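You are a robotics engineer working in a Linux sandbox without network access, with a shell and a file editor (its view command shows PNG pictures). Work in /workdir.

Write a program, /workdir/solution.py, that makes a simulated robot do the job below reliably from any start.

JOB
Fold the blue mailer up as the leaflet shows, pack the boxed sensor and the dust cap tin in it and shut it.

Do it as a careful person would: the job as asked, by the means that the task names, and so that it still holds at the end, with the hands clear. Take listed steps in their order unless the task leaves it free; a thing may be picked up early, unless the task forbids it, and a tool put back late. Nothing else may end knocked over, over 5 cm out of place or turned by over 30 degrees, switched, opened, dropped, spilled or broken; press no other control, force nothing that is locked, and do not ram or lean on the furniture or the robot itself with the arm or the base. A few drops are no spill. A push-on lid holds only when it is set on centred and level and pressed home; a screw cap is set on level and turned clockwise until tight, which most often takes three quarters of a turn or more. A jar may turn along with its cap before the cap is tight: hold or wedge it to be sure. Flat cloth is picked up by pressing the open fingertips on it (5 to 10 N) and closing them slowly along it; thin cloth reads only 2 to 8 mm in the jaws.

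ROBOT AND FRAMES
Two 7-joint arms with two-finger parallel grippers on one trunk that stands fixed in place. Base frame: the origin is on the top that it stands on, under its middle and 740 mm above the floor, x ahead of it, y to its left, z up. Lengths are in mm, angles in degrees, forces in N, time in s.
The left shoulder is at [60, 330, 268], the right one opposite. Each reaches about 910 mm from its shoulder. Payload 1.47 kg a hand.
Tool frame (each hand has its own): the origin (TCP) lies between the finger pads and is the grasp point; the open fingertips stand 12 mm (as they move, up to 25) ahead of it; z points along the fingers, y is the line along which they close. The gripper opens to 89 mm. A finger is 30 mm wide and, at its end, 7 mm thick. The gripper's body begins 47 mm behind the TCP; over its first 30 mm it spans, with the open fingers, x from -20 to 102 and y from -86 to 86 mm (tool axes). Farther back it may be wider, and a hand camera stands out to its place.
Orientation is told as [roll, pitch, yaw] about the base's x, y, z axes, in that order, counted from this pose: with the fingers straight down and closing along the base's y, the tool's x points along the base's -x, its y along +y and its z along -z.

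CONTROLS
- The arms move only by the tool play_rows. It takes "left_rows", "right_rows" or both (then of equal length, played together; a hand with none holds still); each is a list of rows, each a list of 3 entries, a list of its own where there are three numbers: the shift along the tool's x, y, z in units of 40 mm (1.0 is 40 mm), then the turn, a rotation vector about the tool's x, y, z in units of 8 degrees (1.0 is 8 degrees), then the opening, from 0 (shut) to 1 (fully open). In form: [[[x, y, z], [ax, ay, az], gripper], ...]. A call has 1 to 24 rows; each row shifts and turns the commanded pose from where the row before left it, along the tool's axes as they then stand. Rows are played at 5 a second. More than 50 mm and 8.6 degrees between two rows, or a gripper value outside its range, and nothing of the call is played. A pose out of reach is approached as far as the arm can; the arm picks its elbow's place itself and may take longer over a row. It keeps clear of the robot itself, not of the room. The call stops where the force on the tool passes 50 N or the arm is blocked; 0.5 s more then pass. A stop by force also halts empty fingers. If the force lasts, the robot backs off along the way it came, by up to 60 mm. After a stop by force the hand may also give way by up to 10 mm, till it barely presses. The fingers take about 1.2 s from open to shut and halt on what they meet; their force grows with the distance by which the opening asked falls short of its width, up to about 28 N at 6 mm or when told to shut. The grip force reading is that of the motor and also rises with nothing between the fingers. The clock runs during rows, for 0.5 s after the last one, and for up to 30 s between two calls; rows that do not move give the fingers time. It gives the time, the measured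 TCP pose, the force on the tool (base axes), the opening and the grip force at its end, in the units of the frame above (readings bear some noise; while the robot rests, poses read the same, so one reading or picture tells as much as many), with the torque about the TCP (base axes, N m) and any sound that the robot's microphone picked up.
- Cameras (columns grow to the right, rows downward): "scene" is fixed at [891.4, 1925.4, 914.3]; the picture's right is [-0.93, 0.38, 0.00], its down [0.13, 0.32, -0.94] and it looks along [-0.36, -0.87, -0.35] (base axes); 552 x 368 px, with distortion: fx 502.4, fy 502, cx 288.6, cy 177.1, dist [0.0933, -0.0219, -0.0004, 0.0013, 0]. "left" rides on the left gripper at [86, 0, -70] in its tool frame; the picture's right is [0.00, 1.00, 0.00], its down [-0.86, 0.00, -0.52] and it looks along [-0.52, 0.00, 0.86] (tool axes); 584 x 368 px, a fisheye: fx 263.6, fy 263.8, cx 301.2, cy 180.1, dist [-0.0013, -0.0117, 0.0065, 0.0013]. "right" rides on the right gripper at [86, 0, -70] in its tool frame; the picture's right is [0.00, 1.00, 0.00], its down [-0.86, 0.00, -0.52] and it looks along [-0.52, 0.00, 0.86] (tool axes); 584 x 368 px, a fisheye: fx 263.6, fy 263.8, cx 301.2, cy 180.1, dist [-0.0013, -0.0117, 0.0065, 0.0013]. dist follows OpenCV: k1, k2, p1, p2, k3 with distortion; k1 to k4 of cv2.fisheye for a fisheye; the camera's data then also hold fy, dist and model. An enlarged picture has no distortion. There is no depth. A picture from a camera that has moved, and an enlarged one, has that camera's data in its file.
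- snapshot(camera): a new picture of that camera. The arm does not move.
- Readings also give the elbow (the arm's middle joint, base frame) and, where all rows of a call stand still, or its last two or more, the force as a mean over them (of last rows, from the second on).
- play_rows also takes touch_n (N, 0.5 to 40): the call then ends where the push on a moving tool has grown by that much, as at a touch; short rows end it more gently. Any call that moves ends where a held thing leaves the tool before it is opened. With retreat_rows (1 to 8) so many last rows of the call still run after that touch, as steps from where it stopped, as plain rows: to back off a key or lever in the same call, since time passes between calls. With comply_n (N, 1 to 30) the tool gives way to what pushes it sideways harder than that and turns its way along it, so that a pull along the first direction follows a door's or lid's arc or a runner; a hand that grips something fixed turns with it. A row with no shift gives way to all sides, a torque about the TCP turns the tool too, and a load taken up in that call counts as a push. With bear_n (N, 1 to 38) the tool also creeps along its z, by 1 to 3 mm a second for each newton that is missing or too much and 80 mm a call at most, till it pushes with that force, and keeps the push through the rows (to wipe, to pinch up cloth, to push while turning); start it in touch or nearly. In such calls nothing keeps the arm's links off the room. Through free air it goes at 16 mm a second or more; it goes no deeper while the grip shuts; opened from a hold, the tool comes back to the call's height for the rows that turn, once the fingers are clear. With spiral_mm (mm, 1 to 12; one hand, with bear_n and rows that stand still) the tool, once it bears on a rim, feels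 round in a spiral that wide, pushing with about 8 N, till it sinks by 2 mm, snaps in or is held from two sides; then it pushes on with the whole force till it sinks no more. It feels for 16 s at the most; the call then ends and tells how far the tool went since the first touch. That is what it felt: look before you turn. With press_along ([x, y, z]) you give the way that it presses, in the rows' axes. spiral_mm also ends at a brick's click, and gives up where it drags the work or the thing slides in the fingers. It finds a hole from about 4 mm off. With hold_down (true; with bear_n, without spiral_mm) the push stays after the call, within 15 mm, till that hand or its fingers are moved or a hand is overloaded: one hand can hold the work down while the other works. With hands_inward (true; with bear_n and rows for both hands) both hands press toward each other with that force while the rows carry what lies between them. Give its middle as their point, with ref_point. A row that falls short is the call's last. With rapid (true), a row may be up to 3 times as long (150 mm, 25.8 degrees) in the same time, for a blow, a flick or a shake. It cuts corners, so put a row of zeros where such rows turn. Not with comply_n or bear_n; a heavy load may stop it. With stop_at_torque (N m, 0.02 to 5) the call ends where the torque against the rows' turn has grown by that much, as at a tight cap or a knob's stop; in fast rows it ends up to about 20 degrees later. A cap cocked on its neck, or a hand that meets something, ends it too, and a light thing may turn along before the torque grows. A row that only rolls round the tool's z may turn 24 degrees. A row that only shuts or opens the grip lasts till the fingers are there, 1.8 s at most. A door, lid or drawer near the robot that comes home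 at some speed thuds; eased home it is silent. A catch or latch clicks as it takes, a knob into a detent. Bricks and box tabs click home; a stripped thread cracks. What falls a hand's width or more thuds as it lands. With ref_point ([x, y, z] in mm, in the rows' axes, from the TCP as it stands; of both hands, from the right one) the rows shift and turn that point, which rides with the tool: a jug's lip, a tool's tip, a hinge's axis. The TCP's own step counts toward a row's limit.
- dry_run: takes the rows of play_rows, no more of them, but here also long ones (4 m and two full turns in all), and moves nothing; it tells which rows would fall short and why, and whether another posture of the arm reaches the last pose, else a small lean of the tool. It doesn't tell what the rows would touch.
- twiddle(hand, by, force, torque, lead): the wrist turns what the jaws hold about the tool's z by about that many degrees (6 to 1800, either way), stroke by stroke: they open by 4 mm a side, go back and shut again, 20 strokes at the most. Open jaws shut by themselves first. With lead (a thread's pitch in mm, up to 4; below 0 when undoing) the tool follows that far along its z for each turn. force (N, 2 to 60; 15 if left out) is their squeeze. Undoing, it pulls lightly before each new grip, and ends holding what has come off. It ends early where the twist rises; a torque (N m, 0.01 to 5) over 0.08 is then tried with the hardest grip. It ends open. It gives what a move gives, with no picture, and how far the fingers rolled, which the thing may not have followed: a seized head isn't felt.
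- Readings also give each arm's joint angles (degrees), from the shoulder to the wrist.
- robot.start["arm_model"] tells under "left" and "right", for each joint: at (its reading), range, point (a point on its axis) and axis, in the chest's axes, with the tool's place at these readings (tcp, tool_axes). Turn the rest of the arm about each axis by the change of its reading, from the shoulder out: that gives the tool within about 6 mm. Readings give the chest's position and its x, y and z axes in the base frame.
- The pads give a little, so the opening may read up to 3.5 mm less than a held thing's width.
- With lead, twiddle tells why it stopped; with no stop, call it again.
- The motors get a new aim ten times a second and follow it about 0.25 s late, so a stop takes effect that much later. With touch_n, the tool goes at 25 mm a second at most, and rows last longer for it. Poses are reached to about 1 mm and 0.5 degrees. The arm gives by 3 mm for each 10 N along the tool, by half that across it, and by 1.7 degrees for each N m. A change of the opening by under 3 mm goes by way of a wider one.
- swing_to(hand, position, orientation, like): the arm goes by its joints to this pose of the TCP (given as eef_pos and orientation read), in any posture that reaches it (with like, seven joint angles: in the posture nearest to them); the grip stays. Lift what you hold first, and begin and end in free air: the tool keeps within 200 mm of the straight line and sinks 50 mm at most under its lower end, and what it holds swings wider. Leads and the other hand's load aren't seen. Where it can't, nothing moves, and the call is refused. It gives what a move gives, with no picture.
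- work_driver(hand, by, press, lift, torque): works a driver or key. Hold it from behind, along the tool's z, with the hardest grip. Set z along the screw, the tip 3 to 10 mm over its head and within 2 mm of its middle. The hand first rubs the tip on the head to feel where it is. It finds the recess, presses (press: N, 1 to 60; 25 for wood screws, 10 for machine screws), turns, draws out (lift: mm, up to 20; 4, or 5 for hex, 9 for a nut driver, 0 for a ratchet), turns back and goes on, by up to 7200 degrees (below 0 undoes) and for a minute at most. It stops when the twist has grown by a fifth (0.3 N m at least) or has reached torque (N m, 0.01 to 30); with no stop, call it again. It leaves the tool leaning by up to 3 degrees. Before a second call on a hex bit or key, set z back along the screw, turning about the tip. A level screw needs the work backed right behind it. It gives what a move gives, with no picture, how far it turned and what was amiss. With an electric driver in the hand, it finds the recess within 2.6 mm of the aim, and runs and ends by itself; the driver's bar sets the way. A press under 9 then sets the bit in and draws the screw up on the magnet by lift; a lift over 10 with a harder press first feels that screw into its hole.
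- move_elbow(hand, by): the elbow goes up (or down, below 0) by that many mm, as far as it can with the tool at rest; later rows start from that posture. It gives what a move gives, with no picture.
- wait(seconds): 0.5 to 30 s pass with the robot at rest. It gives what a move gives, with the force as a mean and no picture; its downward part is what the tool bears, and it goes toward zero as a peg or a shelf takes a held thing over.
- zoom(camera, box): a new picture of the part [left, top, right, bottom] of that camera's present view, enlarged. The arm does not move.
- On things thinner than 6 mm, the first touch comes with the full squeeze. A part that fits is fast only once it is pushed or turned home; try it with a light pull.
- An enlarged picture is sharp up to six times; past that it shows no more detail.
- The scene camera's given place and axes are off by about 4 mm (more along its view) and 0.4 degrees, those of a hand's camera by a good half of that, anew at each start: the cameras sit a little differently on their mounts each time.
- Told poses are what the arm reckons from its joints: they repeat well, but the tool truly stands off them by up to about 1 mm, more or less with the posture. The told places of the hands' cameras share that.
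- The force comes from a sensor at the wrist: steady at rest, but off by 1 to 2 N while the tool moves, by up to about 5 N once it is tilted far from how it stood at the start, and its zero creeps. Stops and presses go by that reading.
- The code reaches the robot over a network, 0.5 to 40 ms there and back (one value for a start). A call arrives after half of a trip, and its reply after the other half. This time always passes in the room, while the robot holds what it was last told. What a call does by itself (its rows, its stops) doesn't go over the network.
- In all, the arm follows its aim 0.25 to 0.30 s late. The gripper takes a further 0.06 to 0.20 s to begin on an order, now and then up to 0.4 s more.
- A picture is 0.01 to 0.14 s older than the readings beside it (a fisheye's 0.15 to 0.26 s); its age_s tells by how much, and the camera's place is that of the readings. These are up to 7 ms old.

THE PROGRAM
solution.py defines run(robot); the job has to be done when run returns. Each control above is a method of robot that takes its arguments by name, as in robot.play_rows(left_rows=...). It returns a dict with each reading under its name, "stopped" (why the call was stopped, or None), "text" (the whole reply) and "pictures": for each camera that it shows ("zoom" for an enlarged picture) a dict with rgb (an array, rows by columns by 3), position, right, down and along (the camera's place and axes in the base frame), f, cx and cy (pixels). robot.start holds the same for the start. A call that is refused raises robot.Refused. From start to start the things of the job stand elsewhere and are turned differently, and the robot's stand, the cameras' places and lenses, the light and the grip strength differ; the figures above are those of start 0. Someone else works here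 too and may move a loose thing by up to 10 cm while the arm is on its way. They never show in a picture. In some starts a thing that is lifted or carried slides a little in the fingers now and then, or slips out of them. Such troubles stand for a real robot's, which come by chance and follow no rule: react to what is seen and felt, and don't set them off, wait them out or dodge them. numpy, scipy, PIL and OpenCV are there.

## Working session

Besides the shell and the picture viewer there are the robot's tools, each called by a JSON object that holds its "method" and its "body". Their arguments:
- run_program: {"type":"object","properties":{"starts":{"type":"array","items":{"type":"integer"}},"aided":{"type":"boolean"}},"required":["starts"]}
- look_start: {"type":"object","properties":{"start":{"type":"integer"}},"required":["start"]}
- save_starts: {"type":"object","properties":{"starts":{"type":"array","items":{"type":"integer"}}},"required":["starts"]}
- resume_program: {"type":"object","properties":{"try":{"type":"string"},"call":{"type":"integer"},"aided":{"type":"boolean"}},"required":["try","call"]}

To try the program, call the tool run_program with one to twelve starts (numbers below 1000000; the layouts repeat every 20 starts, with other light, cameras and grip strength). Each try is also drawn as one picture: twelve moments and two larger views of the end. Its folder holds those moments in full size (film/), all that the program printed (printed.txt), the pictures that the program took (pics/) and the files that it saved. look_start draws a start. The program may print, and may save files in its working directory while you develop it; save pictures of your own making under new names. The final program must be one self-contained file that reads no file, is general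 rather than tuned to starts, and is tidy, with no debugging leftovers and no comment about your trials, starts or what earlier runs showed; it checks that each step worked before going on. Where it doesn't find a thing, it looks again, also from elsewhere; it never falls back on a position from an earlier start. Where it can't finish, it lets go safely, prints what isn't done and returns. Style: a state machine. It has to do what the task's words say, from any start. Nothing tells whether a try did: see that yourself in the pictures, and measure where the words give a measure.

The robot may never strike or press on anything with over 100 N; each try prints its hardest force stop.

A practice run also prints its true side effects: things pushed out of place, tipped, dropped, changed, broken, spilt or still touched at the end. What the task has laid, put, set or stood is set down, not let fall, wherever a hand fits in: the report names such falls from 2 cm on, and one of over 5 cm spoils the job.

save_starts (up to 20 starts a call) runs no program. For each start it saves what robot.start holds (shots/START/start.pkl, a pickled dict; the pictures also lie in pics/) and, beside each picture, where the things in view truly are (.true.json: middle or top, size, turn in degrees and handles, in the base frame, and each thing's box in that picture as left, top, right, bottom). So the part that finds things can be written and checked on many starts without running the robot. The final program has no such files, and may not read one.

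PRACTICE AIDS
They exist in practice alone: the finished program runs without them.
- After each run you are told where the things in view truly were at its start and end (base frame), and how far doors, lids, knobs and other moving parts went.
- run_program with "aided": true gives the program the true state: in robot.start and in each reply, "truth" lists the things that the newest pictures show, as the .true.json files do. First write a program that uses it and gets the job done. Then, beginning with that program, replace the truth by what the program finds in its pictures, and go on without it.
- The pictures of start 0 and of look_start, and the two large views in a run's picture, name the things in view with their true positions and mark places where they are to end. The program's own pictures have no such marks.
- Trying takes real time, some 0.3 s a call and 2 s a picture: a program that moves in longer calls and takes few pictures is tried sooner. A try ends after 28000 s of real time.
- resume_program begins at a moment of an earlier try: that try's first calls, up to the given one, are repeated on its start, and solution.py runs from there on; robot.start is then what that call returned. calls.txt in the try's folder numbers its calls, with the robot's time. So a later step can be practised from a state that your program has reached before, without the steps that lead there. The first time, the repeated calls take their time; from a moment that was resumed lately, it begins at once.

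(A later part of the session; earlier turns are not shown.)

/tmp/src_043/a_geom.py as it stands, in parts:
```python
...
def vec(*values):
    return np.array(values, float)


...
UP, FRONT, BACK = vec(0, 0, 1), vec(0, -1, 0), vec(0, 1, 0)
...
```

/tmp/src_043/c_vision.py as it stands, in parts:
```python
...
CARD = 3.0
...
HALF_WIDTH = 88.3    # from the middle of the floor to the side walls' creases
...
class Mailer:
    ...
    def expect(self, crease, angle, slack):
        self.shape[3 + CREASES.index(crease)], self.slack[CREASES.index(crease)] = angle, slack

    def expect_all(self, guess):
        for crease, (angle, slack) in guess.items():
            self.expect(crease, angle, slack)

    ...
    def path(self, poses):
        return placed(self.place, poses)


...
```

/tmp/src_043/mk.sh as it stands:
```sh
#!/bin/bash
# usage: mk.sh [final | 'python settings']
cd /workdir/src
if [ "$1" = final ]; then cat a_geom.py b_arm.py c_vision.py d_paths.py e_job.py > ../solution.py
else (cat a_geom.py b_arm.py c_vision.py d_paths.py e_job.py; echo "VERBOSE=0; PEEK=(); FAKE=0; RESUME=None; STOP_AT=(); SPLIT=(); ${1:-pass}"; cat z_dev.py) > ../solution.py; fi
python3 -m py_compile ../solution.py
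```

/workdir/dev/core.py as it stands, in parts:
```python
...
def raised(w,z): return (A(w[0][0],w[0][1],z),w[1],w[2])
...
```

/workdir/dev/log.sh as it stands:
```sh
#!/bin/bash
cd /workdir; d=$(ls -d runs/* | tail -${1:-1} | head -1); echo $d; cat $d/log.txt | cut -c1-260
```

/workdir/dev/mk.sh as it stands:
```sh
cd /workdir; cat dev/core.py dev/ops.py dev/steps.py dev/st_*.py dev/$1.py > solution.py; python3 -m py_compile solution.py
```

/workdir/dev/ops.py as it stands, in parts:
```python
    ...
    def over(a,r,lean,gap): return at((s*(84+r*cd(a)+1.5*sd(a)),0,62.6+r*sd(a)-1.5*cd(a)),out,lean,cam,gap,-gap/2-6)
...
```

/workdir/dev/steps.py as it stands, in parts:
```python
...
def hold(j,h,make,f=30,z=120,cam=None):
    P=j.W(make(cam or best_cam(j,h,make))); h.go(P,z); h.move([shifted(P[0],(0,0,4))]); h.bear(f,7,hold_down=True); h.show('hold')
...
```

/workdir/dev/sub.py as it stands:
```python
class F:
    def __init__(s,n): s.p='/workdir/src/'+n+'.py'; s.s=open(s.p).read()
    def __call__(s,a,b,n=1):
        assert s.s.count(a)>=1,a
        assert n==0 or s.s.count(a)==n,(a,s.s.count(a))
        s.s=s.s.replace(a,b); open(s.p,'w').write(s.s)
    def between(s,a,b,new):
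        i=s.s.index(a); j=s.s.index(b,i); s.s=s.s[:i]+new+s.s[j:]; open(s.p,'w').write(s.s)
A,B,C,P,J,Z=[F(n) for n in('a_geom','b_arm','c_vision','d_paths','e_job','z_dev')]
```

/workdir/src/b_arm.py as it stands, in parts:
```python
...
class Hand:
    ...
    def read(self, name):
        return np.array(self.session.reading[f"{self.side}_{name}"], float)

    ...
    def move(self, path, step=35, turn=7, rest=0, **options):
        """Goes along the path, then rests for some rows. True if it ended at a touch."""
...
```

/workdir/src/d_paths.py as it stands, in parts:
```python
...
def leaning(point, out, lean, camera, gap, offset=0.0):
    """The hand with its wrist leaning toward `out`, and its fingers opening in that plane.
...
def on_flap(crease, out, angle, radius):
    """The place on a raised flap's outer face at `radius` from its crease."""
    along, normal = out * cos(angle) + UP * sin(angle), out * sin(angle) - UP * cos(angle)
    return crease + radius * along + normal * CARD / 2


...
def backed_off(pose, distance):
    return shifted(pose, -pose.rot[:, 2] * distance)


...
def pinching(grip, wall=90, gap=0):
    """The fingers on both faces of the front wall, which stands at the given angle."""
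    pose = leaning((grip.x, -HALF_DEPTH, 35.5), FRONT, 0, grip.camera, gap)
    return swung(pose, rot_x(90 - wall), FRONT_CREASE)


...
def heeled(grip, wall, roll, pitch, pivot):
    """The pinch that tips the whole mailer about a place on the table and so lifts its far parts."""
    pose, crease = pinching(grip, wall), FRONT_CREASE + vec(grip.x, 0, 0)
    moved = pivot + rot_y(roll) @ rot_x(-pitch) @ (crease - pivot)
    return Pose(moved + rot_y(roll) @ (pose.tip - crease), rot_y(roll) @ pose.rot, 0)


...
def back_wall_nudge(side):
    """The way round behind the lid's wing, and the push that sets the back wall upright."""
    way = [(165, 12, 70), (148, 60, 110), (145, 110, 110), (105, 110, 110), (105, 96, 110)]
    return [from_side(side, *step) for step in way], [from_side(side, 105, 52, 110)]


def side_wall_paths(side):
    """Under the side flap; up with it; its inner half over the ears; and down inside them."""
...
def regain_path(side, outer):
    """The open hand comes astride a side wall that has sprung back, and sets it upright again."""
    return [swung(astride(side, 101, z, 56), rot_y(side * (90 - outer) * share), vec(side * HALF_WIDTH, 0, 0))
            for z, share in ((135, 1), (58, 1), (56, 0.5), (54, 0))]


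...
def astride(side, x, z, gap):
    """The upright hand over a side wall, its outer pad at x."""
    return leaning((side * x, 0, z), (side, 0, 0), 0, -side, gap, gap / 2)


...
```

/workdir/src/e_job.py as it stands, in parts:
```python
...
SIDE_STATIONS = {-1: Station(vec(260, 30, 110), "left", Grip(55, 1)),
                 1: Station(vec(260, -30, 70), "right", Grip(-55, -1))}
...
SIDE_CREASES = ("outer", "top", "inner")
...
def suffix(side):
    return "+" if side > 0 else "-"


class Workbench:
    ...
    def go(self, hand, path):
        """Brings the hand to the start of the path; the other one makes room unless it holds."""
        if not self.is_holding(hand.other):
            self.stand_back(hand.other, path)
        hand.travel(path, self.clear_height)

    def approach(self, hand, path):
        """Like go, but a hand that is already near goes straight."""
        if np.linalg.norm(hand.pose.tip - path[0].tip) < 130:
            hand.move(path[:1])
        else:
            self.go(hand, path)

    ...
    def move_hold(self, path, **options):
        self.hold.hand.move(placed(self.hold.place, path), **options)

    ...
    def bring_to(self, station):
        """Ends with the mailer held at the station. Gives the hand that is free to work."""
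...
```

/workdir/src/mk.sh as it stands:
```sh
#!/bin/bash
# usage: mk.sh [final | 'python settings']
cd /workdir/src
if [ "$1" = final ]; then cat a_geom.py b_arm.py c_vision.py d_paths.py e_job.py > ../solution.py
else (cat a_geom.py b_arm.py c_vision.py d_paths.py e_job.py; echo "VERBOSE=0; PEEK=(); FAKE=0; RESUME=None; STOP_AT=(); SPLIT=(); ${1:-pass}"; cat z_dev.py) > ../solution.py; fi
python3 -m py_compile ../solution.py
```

```bash
cd /workdir; sh dev/log.sh 1
```

```text
runs/050_start7
== lock the left wall call224 t360.0 real684
   <move(behind) F[-1.  1. -0.] O[ 0.  0. -0.] g0 z106> t364 [258.  32. 110.] f90 b77 l12 fe+-8 be+-12 w+-6 fe-92 be-86
   <move(nudge, step=12, rest=5) F[-1.  1.  0.] O[ 0. -0. -0.] g0 z106> t367 [259.  32. 110.] b93 w-3
   <move(behind[::-1], step=25) F[-1.  1. -0.] O[ 0.  0. -0.] g0 z65> t370 [258.  32. 110.] b88
   <move(entry[:2]) F[-0.  1.  0.] O[ 0.  0. -0.] g0 z7> t371  
   <move(entry[2:]) F[-1.  1. -0.] O[ 0.  0. -0.] g0 z8> t373 [258.  34. 110.] tilt9 f84 o+4
   <move(rise, step=20) F[-1.  0. -0.] O[ 1. -0.  1.] g0 z106> t377 [259.  32. 110.] tilt1 f90 b74 o+1 o-79 t-7 i-6 w-5
   <roll, step=10,#0 F[-2.  0.  0.] O[1. 0. 1.] g0> t378  be-90 o-90
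   <roll, step=10,#1 F[-3.  1. -0.] O[2. 0. 1.] g18> t379  t-18 i-13
   <roll, step=10,#2 F[-2.  1.  1.] O[ 2. -0.  1.] g38> t380 [258.  33. 110.] tilt1 be-93 t-38
   <roll, step=10,#3 F[-2.  0.  2.] O[2. 0. 0.] g53> t382  be-96 t-58
   <ve(tuck, step=#0 F[-1.  0.  2.] O[-0. -0. -1.] g53> t383 [258.  33. 110.] be-98 t-65 i-27
   <ve(tuck, step=#1 F[-1.  1.  3.] O[-0.  0. -1.] g48> t385  t-67 i-41
   <ve(tuck, step=#2 F[-0.  0.  3.] O[-1.  0. -1.] g42> t387  be-94 t-60 i-71
   <ve(tuck, step=#3 F[0. 1. 2.] O[-0.  0. -1.] g39> t389 [258.  32. 110.] be-89 o-88 t-56 i-88
   <move([pose], step=3, turn=1.5 F[2. 0. 1.] O[-2.  0. -1.] g38 z20> t391 [259.  32. 110.] t-52 i-102
   <move([pose], step=3, turn=1.5 F[ 3. -0.  1.] O[-3.  0. -1.] g31 z21> t393 [259.  31. 110.] t-49 i-110
   <move([pose], step=3, turn=1.5 F[5. 1. 1.] O[-5. -0. -1.] g26 z22> t395 [260.  30. 110.] tilt1 b76 i-114
   <move([pose], step=3, turn=1.5 F[4. 0. 2.] O[-5.  0. -0.] g20 z22> t396  i-116
   <move([pose], step=3, turn=1.5 F[ 5. -0. -1.] O[-5.  1.  0.] g12 z22> t398 [260.  29. 110.] tilt1 fe-90 o-90 t-52 i-123
   <press_down(15, rows=8) F[ 2.  1. 10.] O[-4. -0. -2.] g11 z11> t400 [259.  31. 110.] b78 t-56
   <move([at_height(hand.pose, 80 F[-0.  0.  0.] O[-1. -0.  1.] g36 z77> t403 [259.  32. 110.] tilt1 be-86 o-58 t-34 i-75
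   <move([top], rest=2) F[-0.  0.  0.] O[ 0. -0.  1.] g0 z77> t405 [258.  32. 110.] tilt1 o-52 i-73
   <move([at_height(top, 68)]) F[-1.  0.  4.] O[1. 0. 1.] g0 z67> t406 [258.  33. 110.] t-38 i-80
   <press_down(force, rows=8) F[ 1.  7. 17.] O[ 3. -1.  0.] g0 z66> t408 [259.  33. 110.] be-93
   <move([at_height(top, 90)]) F[-1.  0. -0.] O[ 0.  0. -1.] g0 z84> t409 [259.  32. 110.] be-86 t-35 i-72
   <move([at_height(top, 68)]) F[-0.  0.  1.] O[ 0. -0. -0.] g0 z69> t410 [258.  33. 110.] t-37 i-79
   <press_down(force, rows=8) F[ 4. 13. 30.] O[ 2. -1. -1.] g0 z65> t412 [259.  33. 110.] b80 be-102 o-58 t-33 i-84
   <move([at_height(top, 90)]) F[-0.  1. -0.] O[ 1. -0. -0.] g0 z79> t413 [258.  32. 110.] be-86 o-52 i-72
   <move([at_height(top, 130)]) F[-1.  1. -0.] O[ 0.  0. -0.] g0 z130> t414 [258.  33. 110.] 
  L1 t415 [259.  30. 469.] err[-2.9 -0.  -1.2] ag0.46 o115285 d0.4 f93/90 b84/80 l6/11 fe+-7/-8 be+-11 fe-91/90 be-90/86 t-0/33 i-0/72 w-0/5
  L2 t415 [259.  30. 469.] err[-2.9 -0.3 -1. ] ag0.71 o124503 d0.3 o-53 t-64/33 i-42/72
  L3 t415 [259.  30. 469.] err[-3.  -0.1 -1.2] ag0.54 o118364 d0.4 o-90 t-91/33 i-88/72
Could not lock the left wall: the side wall's tabs do not hold.
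Not done: lock the left wall, fold the right ears, lock the right wall, pack the sensor, pack the tin, fold the right wing, fold the tuck flap, fold the left wing, check the flaps, shut the lid.
end t 428.7 real 863
```

```bash
cd /workdir; grep -l "press_down(15" runs/*/log.txt | tail -5; f=$(grep -l "press_down(15" runs/04[0-4]*/log.txt runs/03*/log.txt | grep -v start7 | tail -1); echo $f; grep -n "move(\[pose\], step=3\|press_down(15\|heard\|tuck, step\|at_height(hand.pose, 80\|move(rise" $f | cut -c1-170 | head -40; for r in runs/04[0-5]*; do echo $r $(awk '/== fold the left ears/{p=1} /== fold the right ears/{p=0} p' $r/log.txt | grep -o " b[0-9]*/[0-9]*\| l-\?[0-9]*/-\?[0-9]*\|heard [0-9.]*\|Could not" | tr '\n' ' '); done | awk 'NF>1'
```

```text
runs/038_start7/log.txt
runs/042_start13/log.txt
runs/050_start7/log.txt
runs/042_start13/log.txt
18:   <move([pose], step=3, turn=1.5 F[0. 1. 1.] g39 z20> t426 [260. -29.  70.] i+51
19:   <move([pose], step=3, turn=1.5 F[-1.  1.  0.] g30 z21> t427 [260. -28.  70.] i+61
20:   <move([pose], step=3, turn=1.5 F[-2.  0.  2.] g24 z22> t429  t+86 i+78
21:   <move([pose], step=3, turn=1.5 F[-2.  1.  2.] g17 z22> t431 [261. -28.  70.] t+73 i+97
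22:   <move([pose], step=3, turn=1.5 F[-1.  1.  1.] g10 z22> t433 [260. -29.  70.] fe+90 t+71 i+109
23:    heard 434.8  click, click
24:   <press_down(15, rows=8) F[ 2.  4. 13.] g10 z19> t435  t+80 i+100
25:   <move([at_height(hand.pose, 80 F[ 0.  0. -0.] g36 z76> t438  
runs/040_start1 b89/88 l1/1 b85/83 b80/76 heard 409.2 b88/86
runs/040_start12 b88/88 l1/1 b84/82 b79/74 heard 327.6 b88/86
runs/040_start13 b89/88 l3/1 b86/84 b79/77 heard 333.9 b87/86
runs/040_start3 b88/87 l-1/1 b84/82 b76/75 heard 321.8 b88/85
runs/043_start15 b84/82 l-1/1 b77/75 heard 351.7
runs/043_start17 b89/88 l-0/1 b85/84 b78/76 heard 313.7
runs/043_start4 b84/82 l0/1 b77/74 heard 337.4
runs/043_start5 b85/34 l7/88 Could not b71/34 l-4/88 b92/34 l14/88 Could not Could not
runs/045_start11 l-0/1 b84/81 b78/76 heard 368.3
runs/045_start2 b78/33 b87/37 l19/86 b94/37 b83/37 l13/85 l12/76 heard 418.0
runs/045_start5 l3/1 b85/82 l-2/1 b79/76 heard 329.6
runs/045_start7 b84/81 b83/77 b85/80 Could not l1/12 Could not l4/9 b86/83 l-2/9 Could not
runs/045_start8 l-0/1 b84/81 b77/76 heard 367.6
runs/045_start9 l1/1 b84/82 b78/75 heard 360.4
```

```bash
cd /workdir; grep -l "roll, step\|move(roll" runs/*/log.txt; cut -c1-150 runs/038_start7/log.txt | head -34; cut -c1-200 runs/047_start2/log.txt | tail -22
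```

```text
runs/034_start7/log.txt
runs/036_start0/log.txt
runs/036_start7/log.txt
runs/038_start7/log.txt
runs/042_start13/log.txt
runs/050_start7/log.txt
== lock the left wall call171 t280.4 real328
   <move(behind) F[-0.  0. -0.] g0 z121> t283 [259.  31. 110.] f90 b77 fe+-7 be+-13 fe-92 be-84
   <move(nudge, step=12, rest=5) F[-0.  1.  0.] g0 z121> t286 [259.  31. 110.] tilt1 b93 l5 w-7
   <move(behind[::-1], step=25) F[-0.  0. -1.] g0 z65> t289 [259.  31. 110.] b88 w-1
   <move(entry[:2]) F[-1.  1. -0.] g0 z7> t290  l1
   <move(entry[2:]) F[-0.  0. -0.] g0 z7> t292 [259.  33. 110.] tilt9 f84 b86 o+4
   <move(rise, step=20) F[-1. -0. -0.] g0 z106> t296 [259.  31. 110.] f90 o+1 be-88 o-80 t-6 i-5
   <move(roll, step=10) F[1. 0. 1.] g36 z28> t300  fe-89 o-89 t-95 i-49
   <move([pose], step=3, turn=1.5 F[ 1.  0. -0.] g38 z20> t302  i-56
   <move([pose], step=3, turn=1.5 F[ 3. -0. -1.] g29 z21> t304 [259.  30. 110.] i-65
   <move([pose], step=3, turn=1.5 F[4. 0. 1.] g23 z22> t305 [260.  29. 110.] be-90 t-84 i-82
   <move([pose], step=3, turn=1.5 F[ 3. -0.  1.] g16 z22> t307  t-73 i-99
   <move([pose], step=3, turn=1.5 F[ 4. -0.  0.] g10 z22> t309 [259.  30. 110.] t-70 i-110
    heard 310.8  click, click
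   <press_down(15, rows=8) F[ 3. -0.  7.] g10 z11> t311  t-81 i-99
   <move([at_height(hand.pose, 80 F[-1. -0. -1.] g36 z77> t314 [258.  31. 110.] i-98
   <move([top], rest=2) F[-1.  0. -0.] g0 z77> t316 [259.  31. 110.] 
   <move([at_height(top, 68)]) F[-0.  0.  0.] g0 z65> t317  
   <press_down(force, rows=8) F[-2.  6. 15.] g0 z64> t319  o-90
   <move([at_height(top, 90)]) F[-1.  1. -0.] g0 z85> t320 [258.  31. 110.] 
   <move([at_height(top, 130)]) F[-0.  0. -0.] g0 z130> t321  
  L1 t322 [259.  28. 109.] err[-2.5  1.  -0.6] ag0.60 d0.4 f92/90 b87/86 fe+-6/-7 be+-13 fe-90 be-90/89 o-94/90 t-90/82 i-90/97
== fold the right ears call215 t321.8 real449
  L2 t326 [260.  32. 110.] err[ 0.4 -0.8  0.4] ag0.57 d0.4 fe-90/90
  L3 t342 [259.  31. 110.] err[-0.   0.1 -0. ] ag0.82 d0.3 be+-11/-13
  L4 t352 [261. -29.  70.] err[-0.2 -0.1 -0.5] ag0.73 d0.4 l-4/1
  L5 t380 [261. -29.  70.] err[-0.1 -0.2 -0. ] ag0.64 d0.4 fe+90/91 be+90/88 o-89/90
== lock the right wall call249 t379.8 real553
   <move(entry[:2]) F[1. 1. 0.] g0 z7> t382 [261. -29.  70.] fe+91
   <move(entry[2:]) F[1. 1. 0.] g0 z7> t384 [261. -30.  70.] tilt6 be+88
   <move(rise, step=20) F[ 1.  1. -0.] g0 z105> t388 [260. -30.  70.] o+81 t+6 i+5
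   <move(roll, step=10) F[-2.  0. -0.] g37 z28> t392 [261. -29.  70.] o+89 t+97 i+45
   <move([pose], step=3, turn=1.5 F[ 1.  0. -0.] g37 z19> t395 [260. -29.  70.] fe+89 be+90 i+57
   <move([pose], step=3, turn=1.5 F[-2. -1.  0.] g30 z20> t396 [261. -28.  70.] i+65
   <r.move([shifted(holder.pose,  F[ 0.  0. -0.] O[-1. -1.  0.] g0 z12> t233 [ 275.  110. -177.] 
   <r.move(self.mailer.path([flap F[0. 0. 0.] O[-1. -1. -0.] g0 z8> t241 [ 275.  111. -177.] 
   <r.bear(HOLD_FORCE) F[-1. -9. 29.] O[-1. -1.  0.] g0 z3> t247 [ 274.  110. -177.] 
   <.move(rise, step=15, rest=10) F[-2. -0.  1.] O[-1. -9. 29.] g0 z144> t256 [ 273.  110. -177.] tilt9 l7 be+-5 o+4 t+3 i+2
   <.move(rise[:0:-1]) F[-1. -1.  1.] O[-1. -9. 29.] g0 z144> t259 [ 274.  110. -177.] b68 l1 be+-1 o+-0 t+-0
   <.move(behind) F[ 0. -1.  0.] O[-1. -9. 29.] g0 z37> t262  
   <.move(push, step=15) F[1. 5. 7.] O[-1. -9. 29.] g0 z34> t265 [ 274.  111. -176.] b138 be+-4 be--4
   <.press_down(18, rows=10) F[ 4.  4. 16.] O[-1. -8. 29.] g0 z29> t267  b145 be+-19 be--19
   <.move(back, step=30) F[ 0. -1.  0.] O[-1. -8. 29.] g0 z38> t282  b88 be+-13 be--13
   <.move([behind[1], shifted(beh F[ 0. -1.  0.] O[-1. -8. 28.] g0 z200> t284  
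   <r.move([shifted(holder.pose,  F[ 1.  0. -0.] O[ 0. -1.  0.] g0 z130> t286 [ 274.  111. -177.] 
  L1 t287 [274. 112. 184.] err[-0.2 -0.6  1. ] ag0.71 o69110 d0.4 f84/86 b87/88 fe+-3/-8 be+-10/-13 fe--7 be--17/-13
== fold the left ears call191 t286.6 real231
  L2 t288 [274. 112. 184.] err[-0.2 -0.8  1.1] ag0.68 o69090 d0.4 
  L3 t302 [276. 111. 183.] err[-2.4  0.6  0.1] ag0.88 o76413 d0.5 f90/86 fe--3/-8 be--12/-13
  L4 t314 [261.  31. 110.] err[-0.7 -2.4 -0.2] ag0.91 o83439 d0.5 f91/90 b87/85 be+-6
  L5 t318 [261.  31. 110.] err[-0.1 -1.7 -0. ] ag0.90 o62178 d0.4 f88/86 be+-13 fe--7/-8
  L6 t327 [261.  31. 110.] err[-1.  -1.7 -0. ] ag0.72 o71041 d0.4 
  L7 t335 [262.  31. 110.] err[-0.3 -1.8  0.1] ag0.78 o79816 d0.3 f91/90
  L8 t363 [259.  30. 110.] err[-0.3  0.8 -0.4] ag0.76 o124694 d0.2 b77/76 fe-90/94 be-90/86
== lock the left wall call241 t363.0 real423
end t 363.0 real 423
```

```bash
cd /workdir; cat > /tmp/e.py <<'EOF'
exec(open('/workdir/dev/sub.py').read())
J.between('''    def raise_side(self, hand, side):''','''        self.mailer.expect_all(sprung)
''','''    def nudge_back(self, hand, way, push):
        """Sets the back wall upright; while it leans, its ear stands too high for the side wall."""
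        hand.move(self.mailer.path(way))
        hand.move(self.mailer.path(push), step=12, rest=5)
        hand.move(self.mailer.path(way[::-1]), step=25)
        self.mailer.expect("back", 86, 4)

    def raise_side(self, hand, side, other_flat):
        """The holder tips the blank so that a finger gets under the side flap, which is then raised."""
        entry, rise, roll, tuck = map(self.mailer.path, side_wall_paths(side))
        self.approach(hand, entry + rise + roll + tuck)
        if other_flat:
            self.nudge_back(hand, *back_wall_nudge(side))
        hand.move(entry[:2])
        grip, (roll_by, pivot) = self.hold.grip, (7, 216) if other_flat else (6, 90)
        self.move_hold([heeled(grip, 90, -side * roll_by, 0, vec(-side * pivot, 0, 0))])
        hand.move(entry[2:])
        self.move_hold([pinching(grip)])
        hand.move(rise, step=20)
        hand.move(roll, step=10, rest=3)
        return tuck

    def regain_side(self, hand, side, other_flat):
        """Takes up a side wall that has sprung back."""
        way, push = back_wall_nudge(side)
        regain = regain_path(side, max(35, self.mailer["outer" + suffix(side)]))
        tuck = side_wall_paths(side)[-1][1:]
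        self.go(hand, self.mailer.path((way[2:] + push if other_flat else []) + regain + tuck))
        if other_flat:
            self.nudge_back(hand, way[2:], push)
        hand.move(self.mailer.path(regain[:1]), rest=2)
        hand.move(self.mailer.path(regain[1:]), step=12)
        return self.mailer.path(tuck)

    def lock_side(self, side):
        """Raises a side wall, rolls its inner half over the ears and presses its tabs into the floor."""
        hand, sign = self.bring_to(SIDE_STATIONS[side]), suffix(side)
        flat, sprung, locked = ({crease + sign: (angle, slack) for crease, angle in zip(SIDE_CREASES, angles)}
                                for angles, slack in (((3, 0, 0), 3), ((50, 45, 58), 12), ((90, 91, 88), 3)))
        take_up = self.raise_side if self.mailer["outer" + sign] < 25 else self.regain_side
        tuck = take_up(hand, side, self.mailer["outer" + suffix(-side)] < 45)
''')
EOF
python3 /tmp/e.py; src/mk.sh 'TRIES=2; PEEK=("lock_side","regain_side","nudge_back","seat_tabs"); SPLIT=("regain[1:]","tuck, step"); RESUME=[("045_start7",224)]; STOP_AT=("fold the right ears",)'
```

```text
(no output)
```

{"method": "resume_program", "body": {"try": "045_start7", "call": 224, "aided": true}}

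```text
start 7: the program ran to its end; ended at 477 s after 105 calls; force stops 0; side effects: none; picture: runs/051_start7/film.png
truly, at the start (base frame, mm): blue mailer middle [326.0, 239.0, 2.0], turned 129.0 degrees; boxed sensor middle [319.0, -157.0, 10.0], turned 97.0 degrees; blue mailer inside top [322.0, 236.0, 3.0], turned 129.0 degrees; dust cap tin middle [347.0, 10.0, 9.0], turned -101.0 degrees; blue mailer right front ear middle [322.0, 375.0, 2.0], turned to -0.0 degrees (shut 90.0, open 0.0); blue mailer front wall middle [391.0, 291.0, 2.0], turned to 0.0 degrees (shut 90.0, open 0.0); blue mailer left inner wall middle [442.0, 94.0, 2.0], turned to 0.0 degrees (shut 90.0, open 0.0); blue mailer right outer wall middle [251.0, 332.0, 2.0], turned to -0.0 degrees (shut 90.0, open 0.0); blue mailer right wall top middle [230.0, 358.0, 2.0], turned to 0.0 degrees (shut 90.0, open 0.0); blue mailer left front ear middle [458.0, 206.0, 2.0], turned to -0.0 degrees (shut 90.0, open 0.0); blue mailer left wall top middle [421.0, 120.0, 2.0], turned to -0.0 degrees (shut 90.0, open 0.0); blue mailer right inner wall middle [209.0, 384.0, 2.0], turned to 0.0 degrees (shut 90.0, open 0.0); blue mailer left back ear middle [329.0, 103.0, 2.0], turned to 0.0 degrees (shut 90.0, open 0.0); blue mailer left outer wall middle [400.0, 146.0, 2.0], turned to -0.0 degrees (shut 90.0, open 0.0); blue mailer left lid wing middle [258.0, 57.0, 2.0], turned to 0.0 degrees (shut 90.0, open 0.0); blue mailer right back ear middle [193.0, 272.0, 2.0], turned to 0.0 degrees (shut 90.0, open 0.0)
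truly, at the end (base frame, mm): blue mailer middle [261.0, 41.0, 2.0], turned 110.0 degrees; boxed sensor middle [295.0, -280.0, 10.0], turned 0.0 degrees; blue mailer inside top [257.0, 40.0, 3.0], turned 110.0 degrees; dust cap tin middle [289.0, -372.0, 9.0], turned -98.0 degrees; blue mailer left lid wing middle [254.0, -66.0, 113.0], turned to 5.9 degrees (shut 90.0, open 0.0); blue mailer tuck flap middle [233.0, 31.0, 190.0], turned to -1.4 degrees (shut 90.0, open 0.0); blue mailer left inner wall middle [294.0, -52.0, 67.0], turned to 71.8 degrees (shut 90.0, open 0.0); blue mailer left wall top middle [304.0, -78.0, 53.0], turned to 34.5 degrees (shut 90.0, open 0.0); blue mailer right front ear middle [280.0, 163.0, 30.0], turned to -7.7 degrees (shut 90.0, open 0.0); blue mailer right lid wing middle [183.0, 119.0, 114.0], turned to -6.3 degrees (shut 90.0, open 0.0); blue mailer left front ear middle [320.0, -28.0, 32.0], turned to 88.5 degrees (shut 90.0, open 0.0); blue mailer left outer wall middle [297.0, -60.0, 26.0], turned to 51.7 degrees (shut 90.0, open 0.0); blue mailer lid middle [218.0, 26.0, 113.0], turned to 14.6 degrees (shut 90.0, open 0.0); blue mailer front wall middle [313.0, 60.0, 32.0], turned to 86.4 degrees (shut 90.0, open 0.0); blue mailer left back ear middle [261.0, -51.0, 32.0], turned to 85.6 degrees (shut 90.0, open 0.0); blue mailer right outer wall middle [221.0, 154.0, 2.0], turned to 0.6 degrees (shut 90.0, open 0.0)
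truly, parts that move: blue mailer right front ear turns from 90 (shut) to 0 (open) degrees: -0 at the start, -7.8 to -0 on the way, -7.7 at the end; blue mailer front wall turns from 90 (shut) to 0 (open) degrees: 0 at the start, 0 to 91.2 on the way, 86.4 at the end; blue mailer left inner wall turns from 90 (shut) to 0 (open) degrees: 0 at the start, 0 to 122.9 on the way, 71.8 at the end; blue mailer right outer wall turns from 90 (shut) to 0 (open) degrees: -0 at the start, -0 to 3.7 on the way, 0.6 at the end; blue mailer right wall top turns from 90 (shut) to 0 (open) degrees: 0 at the start, -0.6 to 1.4 on the way, 1.1 at the end; blue mailer left front ear turns from 90 (shut) to 0 (open) degrees: -0 at the start, -0 to 92.5 on the way, 88.5 at the end; blue mailer left wall top turns from 90 (shut) to 0 (open) degrees: -0 at the start, -0 to 67.2 on the way, 34.5 at the end; blue mailer right inner wall turns from 90 (shut) to 0 (open) degrees: 0 at the start, 0 to 1.1 on the way, 1.1 at the end
```

```bash
cd /workdir; sh dev/log.sh 1 | awk '/Could not/{p=1} p' | cut -c1-200
```

```text
Could not lock the left wall: the side wall's tabs do not hold.
== lock the left wall call283 t422.8 real181
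  L4 t424 [260.  32. 469.] err[-1.2 -0.1 -0.7] ag0.71 o87389 d0.5 f94/86 fe+-3/-8 be+-13/-12 w+0/-6 o-54 t-51/32 i-57/72
  L5 t436 [261.  31. 469.] err[-2.5 -0.9 -0.6] ag0.76 o68077 d0.4 l1/11 o-60 i-51/72
  L6 t446 [262.  30. 470.] err[-2.6 -0.7 -0.5] ag0.75 o76641 d0.5 f91/90
   <move(self.mailer.path(way)) F[-0.  1. -0.] O[-0. -0.  2.] g0 z105> t452 [259.  32. 110.] 
   <move(self.mailer.path(push),  F[-1.  1. -0.] O[ 1. -0.  3.] g0 z105> t454 [260.  32. 110.] tilt1 b88 l18 w-10
   <move(self.mailer.path(way[::- F[-0.  1. -0.] O[1. 1. 5.] g0 z105> t456 [259.  32. 110.] l15 w-7
   <move(self.mailer.path(regain[ F[-0.  0. -0.] O[0. 1. 3.] g56 z125> t458  t-35
   <self.mailer.pa#0 F[-1.  0. -0.] O[0. 1. 3.] g56> t460  i-75
   <self.mailer.pa#1 F[-1.  0. -0.] O[0. 1. 3.] g56> t461 [260.  32. 110.] o-61 t-38 i-79
   <self.mailer.pa#2 F[-21.  11.  18.] O[12. -3.  8.] g59> t462 [259.  38. 109.] be-96 o-71 t-24 i-95
   <ve(tuck, step=#0 F[-14.   9.  17.] O[12. -4.  8.] g52> t464  t-17 i-102
   <ve(tuck, step=#1 F[-2.  4.  5.] O[ 2. -2.  1.] g44> t465 [261.  39. 110.] be-90 o-75 t-27 i-94
Could not lock the left wall: the side wall's inner half does not go down.
Not done: lock the left wall, fold the right ears, lock the right wall, pack the sensor, pack the tin, fold the right wing, fold the tuck flap, fold the left wing, check the flaps, shut the lid.
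end t 477.1 real 309
```

```bash
cd /workdir; cat > /tmp/e.py <<'EOF'
exec(open('/workdir/dev/sub.py').read())
P.between('''def regain_path(side, outer):''','''def squeeze_path''','''def regain_path(side, outer):
    """The outer finger sets a side wall that has sprung back upright; the inner one then takes over."""
    def behind(angle, lean, gap):
        out = vec(side, 0, 0)
        return leaning(on_flap(out * HALF_WIDTH + UP * CARD / 2, out, angle, 50), out, lean, -side, gap, gap / 2)

    push = [(outer - 14, 40, 84), (outer, 40, 84), (70, 40, 84), (88, 40, 72), (88, 30, 62), (88, 20, 56),
            (87, 8, 52)]
    return [backed_off(behind(*push[0]), 70)] + [behind(*step) for step in push]


''')
J('regain_path(side, max(35, self.mailer["outer" + suffix(side)]))','regain_path(side, np.clip(self.mailer["outer" + suffix(side)], 38, 55))')
EOF
python3 /tmp/e.py; src/mk.sh 'TRIES=2; PEEK=("lock_side","regain_side","seat_tabs"); SPLIT=("regain[1:]","tuck, step"); RESUME=[("045_start7",224)]; STOP_AT=("fold the right ears",)'
```

```text
(no output)
```

{"method": "resume_program", "body": {"try": "045_start7", "call": 224, "aided": true}}

```text
start 7: the program ran to its end; ended at 488 s after 118 calls; force stops 0; side effects: none; picture: runs/052_start7/film.png
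truly, at the start (base frame, mm): blue mailer middle [326.0, 239.0, 2.0], turned 129.0 degrees; boxed sensor middle [319.0, -157.0, 10.0], turned 97.0 degrees; blue mailer inside top [322.0, 236.0, 3.0], turned 129.0 degrees; dust cap tin middle [347.0, 10.0, 9.0], turned -101.0 degrees; blue mailer right front ear middle [322.0, 375.0, 2.0], turned to -0.0 degrees (shut 90.0, open 0.0); blue mailer front wall middle [391.0, 291.0, 2.0], turned to 0.0 degrees (shut 90.0, open 0.0); blue mailer left inner wall middle [442.0, 94.0, 2.0], turned to 0.0 degrees (shut 90.0, open 0.0); blue mailer right outer wall middle [251.0, 332.0, 2.0], turned to -0.0 degrees (shut 90.0, open 0.0); blue mailer right wall top middle [230.0, 358.0, 2.0], turned to 0.0 degrees (shut 90.0, open 0.0); blue mailer left front ear middle [458.0, 206.0, 2.0], turned to -0.0 degrees (shut 90.0, open 0.0); blue mailer left wall top middle [421.0, 120.0, 2.0], turned to -0.0 degrees (shut 90.0, open 0.0); blue mailer right inner wall middle [209.0, 384.0, 2.0], turned to 0.0 degrees (shut 90.0, open 0.0); blue mailer left back ear middle [329.0, 103.0, 2.0], turned to 0.0 degrees (shut 90.0, open 0.0); blue mailer left outer wall middle [400.0, 146.0, 2.0], turned to -0.0 degrees (shut 90.0, open 0.0); blue mailer left lid wing middle [258.0, 57.0, 2.0], turned to 0.0 degrees (shut 90.0, open 0.0); blue mailer right back ear middle [193.0, 272.0, 2.0], turned to 0.0 degrees (shut 90.0, open 0.0)
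truly, at the end (base frame, mm): blue mailer middle [257.0, 42.0, 2.0], turned 108.0 degrees; boxed sensor middle [295.0, -280.0, 10.0], turned 0.0 degrees; blue mailer inside top [253.0, 40.0, 3.0], turned 108.0 degrees; dust cap tin middle [289.0, -372.0, 9.0], turned -98.0 degrees; blue mailer left lid wing middle [247.0, -66.0, 113.0], turned to 8.9 degrees (shut 90.0, open 0.0); blue mailer left inner wall middle [287.0, -52.0, 68.0], turned to 71.9 degrees (shut 90.0, open 0.0); blue mailer tuck flap middle [229.0, 33.0, 190.0], turned to -0.8 degrees (shut 90.0, open 0.0); blue mailer left wall top middle [295.0, -79.0, 53.0], turned to 33.8 degrees (shut 90.0, open 0.0); blue mailer right front ear middle [279.0, 163.0, 30.0], turned to -7.7 degrees (shut 90.0, open 0.0); blue mailer right lid wing middle [181.0, 121.0, 114.0], turned to -6.3 degrees (shut 90.0, open 0.0); blue mailer left front ear middle [313.0, -30.0, 32.0], turned to 88.4 degrees (shut 90.0, open 0.0); blue mailer left outer wall middle [290.0, -60.0, 26.0], turned to 51.7 degrees (shut 90.0, open 0.0); blue mailer lid middle [213.0, 28.0, 113.0], turned to 14.6 degrees (shut 90.0, open 0.0); blue mailer front wall middle [309.0, 59.0, 32.0], turned to 86.4 degrees (shut 90.0, open 0.0); blue mailer left back ear middle [253.0, -50.0, 32.0], turned to 85.6 degrees (shut 90.0, open 0.0); blue mailer right outer wall middle [220.0, 155.0, 2.0], turned to 0.5 degrees (shut 90.0, open 0.0)
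truly, parts that move: blue mailer right front ear turns from 90 (shut) to 0 (open) degrees: -0 at the start, -7.8 to -0 on the way, -7.7 at the end; blue mailer front wall turns from 90 (shut) to 0 (open) degrees: 0 at the start, 0 to 90.9 on the way, 86.4 at the end; blue mailer left inner wall turns from 90 (shut) to 0 (open) degrees: 0 at the start, 0 to 123 on the way, 71.9 at the end; blue mailer right outer wall turns from 90 (shut) to 0 (open) degrees: -0 at the start, -0 to 3.7 on the way, 0.5 at the end; blue mailer right wall top turns from 90 (shut) to 0 (open) degrees: 0 at the start, -0.6 to 1.4 on the way, 1.1 at the end; blue mailer left front ear turns from 90 (shut) to 0 (open) degrees: -0 at the start, -0 to 92.5 on the way, 88.4 at the end; blue mailer left wall top turns from 90 (shut) to 0 (open) degrees: -0 at the start, -0 to 64.6 on the way, 33.8 at the end; blue mailer right inner wall turns from 90 (shut) to 0 (open) degrees: 0 at the start, 0 to 1.1 on the way, 1.1 at the end
```

```bash
cd /workdir; sh dev/log.sh 1 | awk '/Could not/{p=1} p' | cut -c1-200
```

```text
Could not lock the left wall: the side wall's tabs do not hold.
== lock the left wall call291 t430.2 real217
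  L4 t431 [262.  29. 470.] err[-0.9 -1.3 -0.4] ag0.70 o86575 d0.4 f91/86 fe+-2/-8 be+-12/-12 w+0/-6 o-54 t-50 i-53/72
  L5 t443 [262.  28. 469.] err[-1.4 -1.4 -0.6] ag0.84 o67025 d0.4 fe+-7/-8 o-62 i-48/72
  L6 t452 [261.  30. 470.] err[-2.4 -0.9 -0.4] ag0.79 o76587 d0.5 f91/90
   <move(self.mailer.path(regain[ F[-1.  1. -0.] O[ 0.  1. -0.] g84 z113> t463 [259.  32. 110.] b88 l14 w+-6 t-34 w-9
   <self.mailer.pa#0 F[-1.  1. -0.] O[0. 0. 0.] g84> t465  
   <self.mailer.pa#1 F[-1.  0. -0.] O[0. 0. 0.] g84> t466  
   <self.mailer.pa#2 F[-1.  1. -1.] O[1. 0. 0.] g85> t467  o-65
   <self.mailer.pa#3 F[-2.  1. -0.] O[ 1.  0. -0.] g72> t469  be-89 o-83
   <self.mailer.pa#4 F[-2.  0. -0.] O[ 1.  0. -0.] g62> t470  
   <self.mailer.pa#5 F[-1.  1. -0.] O[2. 0. 0.] g56> t471  
   <self.mailer.pa#6 F[-9.  1.  3.] O[6. 1. 3.] g52> t473 [257.  34. 109.] tilt1 l16 o-79 t-36 i-78
   <ve(tuck, step=#0 F[-12.   4.  11.] O[ 9. -0.  5.] g49> t474 [255.  35. 108.] tilt2 o+2 o-77 t-27 i-95
   <ve(tuck, step=#1 F[-4.  3.  6.] O[ 3. -1. -0.] g44> t476 [257.  39. 109.] t-30 i-93
Could not lock the left wall: the side wall's inner half does not go down.
Not done: lock the left wall, fold the right ears, lock the right wall, pack the sensor, pack the tin, fold the right wing, fold the tuck flap, fold the left wing, check the flaps, shut the lid.
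end t 487.8 real 377
```

```bash
cd /workdir; cat > /tmp/e.py <<'EOF'
exec(open('/workdir/dev/sub.py').read())
P.between('''    push = [(outer - 14, 40, 84)''','''def squeeze_path''','''    push = [(outer - 14, 40, 84), (outer, 40, 84), (75, 40, 84), (85, 35, 70), (92, 25, 58), (93, 10, 52)]
    tuck = [astride(side, x, z, gap) for x, z, gap in ((88, 50, 46), (88.5, 40, 40), (90, 28, 36))]
    return [backed_off(behind(*push[0]), 70)] + [behind(*step) for step in push], tuck


''')
J('''        regain = regain_path(side, np.clip(self.mailer["outer" + suffix(side)], 38, 55))
        tuck = side_wall_paths(side)[-1][1:]
''','''        regain, tuck = regain_path(side, np.clip(self.mailer["outer" + suffix(side)], 38, 55))
''')
EOF
python3 /tmp/e.py; src/mk.sh 'TRIES=2; PEEK=("lock_side","regain_side","seat_tabs"); SPLIT=("regain[1:]","tuck, step"); RESUME=[("045_start7",224)]; STOP_AT=("fold the right ears",)'
```

```text
(no output)
```

{"method": "resume_program", "body": {"try": "045_start7", "call": 224, "aided": true}}

```text
start 7: the program ran to its end; ended at 480 s after 107 calls; force stops 0; side effects: none; picture: runs/053_start7/film.png
truly, at the start (base frame, mm): blue mailer middle [326.0, 239.0, 2.0], turned 129.0 degrees; boxed sensor middle [319.0, -157.0, 10.0], turned 97.0 degrees; blue mailer inside top [322.0, 236.0, 3.0], turned 129.0 degrees; dust cap tin middle [347.0, 10.0, 9.0], turned -101.0 degrees; blue mailer right front ear middle [322.0, 375.0, 2.0], turned to -0.0 degrees (shut 90.0, open 0.0); blue mailer front wall middle [391.0, 291.0, 2.0], turned to 0.0 degrees (shut 90.0, open 0.0); blue mailer left inner wall middle [442.0, 94.0, 2.0], turned to 0.0 degrees (shut 90.0, open 0.0); blue mailer right outer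 wall middle [251.0, 332.0, 2.0], turned to -0.0 degrees (shut 90.0, open 0.0); blue mailer right wall top middle [230.0, 358.0, 2.0], turned to 0.0 degrees (shut 90.0, open 0.0); blue mailer left front ear middle [458.0, 206.0, 2.0], turned to -0.0 degrees (shut 90.0, open 0.0); blue mailer left wall top middle [421.0, 120.0, 2.0], turned to -0.0 degrees (shut 90.0, open 0.0); blue mailer right inner wall middle [209.0, 384.0, 2.0], turned to 0.0 degrees (shut 90.0, open 0.0); blue mailer left back ear middle [329.0, 103.0, 2.0], turned to 0.0 degrees (shut 90.0, open 0.0); blue mailer left outer wall middle [400.0, 146.0, 2.0], turned to -0.0 degrees (shut 90.0, open 0.0); blue mailer left lid wing middle [258.0, 57.0, 2.0], turned to 0.0 degrees (shut 90.0, open 0.0); blue mailer right back ear middle [193.0, 272.0, 2.0], turned to 0.0 degrees (shut 90.0, open 0.0)
truly, at the end (base frame, mm): blue mailer middle [250.0, 49.0, 2.0], turned 106.0 degrees; boxed sensor middle [295.0, -280.0, 10.0], turned 0.0 degrees; blue mailer inside top [246.0, 48.0, 3.0], turned 106.0 degrees; dust cap tin middle [289.0, -372.0, 9.0], turned -98.0 degrees; blue mailer left lid wing middle [233.0, -59.0, 113.0], turned to 4.8 degrees (shut 90.0, open 0.0); blue mailer left inner wall middle [277.0, -46.0, 67.0], turned to 71.5 degrees (shut 90.0, open 0.0); blue mailer tuck flap middle [217.0, 40.0, 191.0], turned to -1.4 degrees (shut 90.0, open 0.0); blue mailer left wall top middle [284.0, -72.0, 53.0], turned to 34.7 degrees (shut 90.0, open 0.0); blue mailer right front ear middle [278.0, 169.0, 30.0], turned to -7.7 degrees (shut 90.0, open 0.0); blue mailer right lid wing middle [175.0, 132.0, 114.0], turned to -6.3 degrees (shut 90.0, open 0.0); blue mailer left front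 ear middle [304.0, -25.0, 32.0], turned to 88.3 degrees (shut 90.0, open 0.0); blue mailer left outer wall middle [279.0, -54.0, 26.0], turned to 51.7 degrees (shut 90.0, open 0.0); blue mailer front wall middle [303.0, 64.0, 32.0], turned to 86.4 degrees (shut 90.0, open 0.0); blue mailer lid middle [204.0, 37.0, 114.0], turned to 13.8 degrees (shut 90.0, open 0.0); blue mailer left back ear middle [243.0, -43.0, 32.0], turned to 85.7 degrees (shut 90.0, open 0.0); blue mailer right outer wall middle [218.0, 164.0, 2.0], turned to 0.3 degrees (shut 90.0, open 0.0)
truly, parts that move: blue mailer right front ear turns from 90 (shut) to 0 (open) degrees: -0 at the start, -7.8 to -0 on the way, -7.7 at the end; blue mailer front wall turns from 90 (shut) to 0 (open) degrees: 0 at the start, 0 to 90.7 on the way, 86.4 at the end; blue mailer left inner wall turns from 90 (shut) to 0 (open) degrees: 0 at the start, 0 to 123.1 on the way, 71.5 at the end; blue mailer right outer wall turns from 90 (shut) to 0 (open) degrees: -0 at the start, -0 to 3.9 on the way, 0.3 at the end; blue mailer right wall top turns from 90 (shut) to 0 (open) degrees: 0 at the start, -0.6 to 1.5 on the way, 1.1 at the end; blue mailer left front ear turns from 90 (shut) to 0 (open) degrees: -0 at the start, -0 to 92.5 on the way, 88.3 at the end; blue mailer left wall top turns from 90 (shut) to 0 (open) degrees: -0 at the start, -0 to 67.3 on the way, 34.7 at the end; blue mailer right inner wall turns from 90 (shut) to 0 (open) degrees: 0 at the start, 0 to 1.1 on the way, 1.1 at the end
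```

```bash
cd /workdir; sh dev/log.sh 1 | awk '/Could not/{p=1} p' | cut -c1-200
```

```text
Could not lock the left wall: the side wall's tabs do not hold.
== lock the left wall call280 t419.7 real170
  L4 t421 [259.  32. 469.] err[-1.7 -0.6 -0.8] ag0.71 o87378 d0.4 f96/86 be+-12/-12 w+0/-6 o-54 t-52/34 i-57/72
  L5 t433 [260.  31. 469.] err[-2.7 -1.6 -0.7] ag0.77 o68986 d0.3 f90/86 l1/11 o-58 i-50/72
  L6 t441 [260.  31. 469.] err[-2.6 -1.2 -0.6] ag0.63 o76437 d0.5 f91/90
   <move(self.mailer.path(regain[ F[-1.  1. -0.] O[0. 1. 0.] g84 z115> t454 [259.  32. 110.] b86 l14 w+-6 w-8
   <self.mailer.pa#0 F[-0.  1. -0.] O[0. 0. 0.] g84> t455  
   <self.mailer.pa#1 F[-1. -0. -0.] O[0. 0. 0.] g84> t456  o-55
   <self.mailer.pa#2 F[-1.  0. -0.] O[1. 0. 1.] g84> t458  o-74
   <self.mailer.pa#3 F[-2.  1. -0.] O[ 1. -0.  0.] g70> t458 [259.  33. 110.] be-88 o-83
   <self.mailer.pa#4 F[-2. -0. -1.] O[2. 0. 1.] g59> t460  o-90
   <self.mailer.pa#5 F[-11.   1.   4.] O[8. 1. 5.] g52> t461 [256.  35. 108.] tilt1 l16 o-86
   <ve(tuck, step=#0 F[-16.   2.   9.] O[12.  3.  8.] g37> t463 [248.  39. 103.] tilt2 l23 o+2 o-84 t-41 i-89
   <ve(tuck, step=#1 F[-14.   0.  15.] O[8. 0. 3.] g41> t465 [249.  41. 103.] l26 o-83 t-28 i-102
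   <ve(tuck, step=#2 F[-6.  1.  4.] O[ 5. -1.  2.] g37> t466 [251.  41. 105.] o+1 t-33 w-6
Could not lock the left wall: the side wall's inner half does not go down.
Not done: lock the left wall, fold the right ears, lock the right wall, pack the sensor, pack the tin, fold the right wing, fold the tuck flap, fold the left wing, check the flaps, shut the lid.
end t 479.6 real 271
```

```bash
cd /workdir; src/mk.sh 'PEEK=("raise_side",)'; python3 dev/fake2.py 2 7 14 2>&1 | tail -8 | cut -c1-200
```

```text
The mailer is folded, packed and shut.
t 654 calls 445 swings 13 warns 0 cpu 5
#### start 7
The mailer is folded, packed and shut.
t 613 calls 418 swings 12 warns 0 cpu 4
#### start 14
The mailer is folded, packed and shut.
t 663 calls 448 swings 18 warns 0 cpu 6
```

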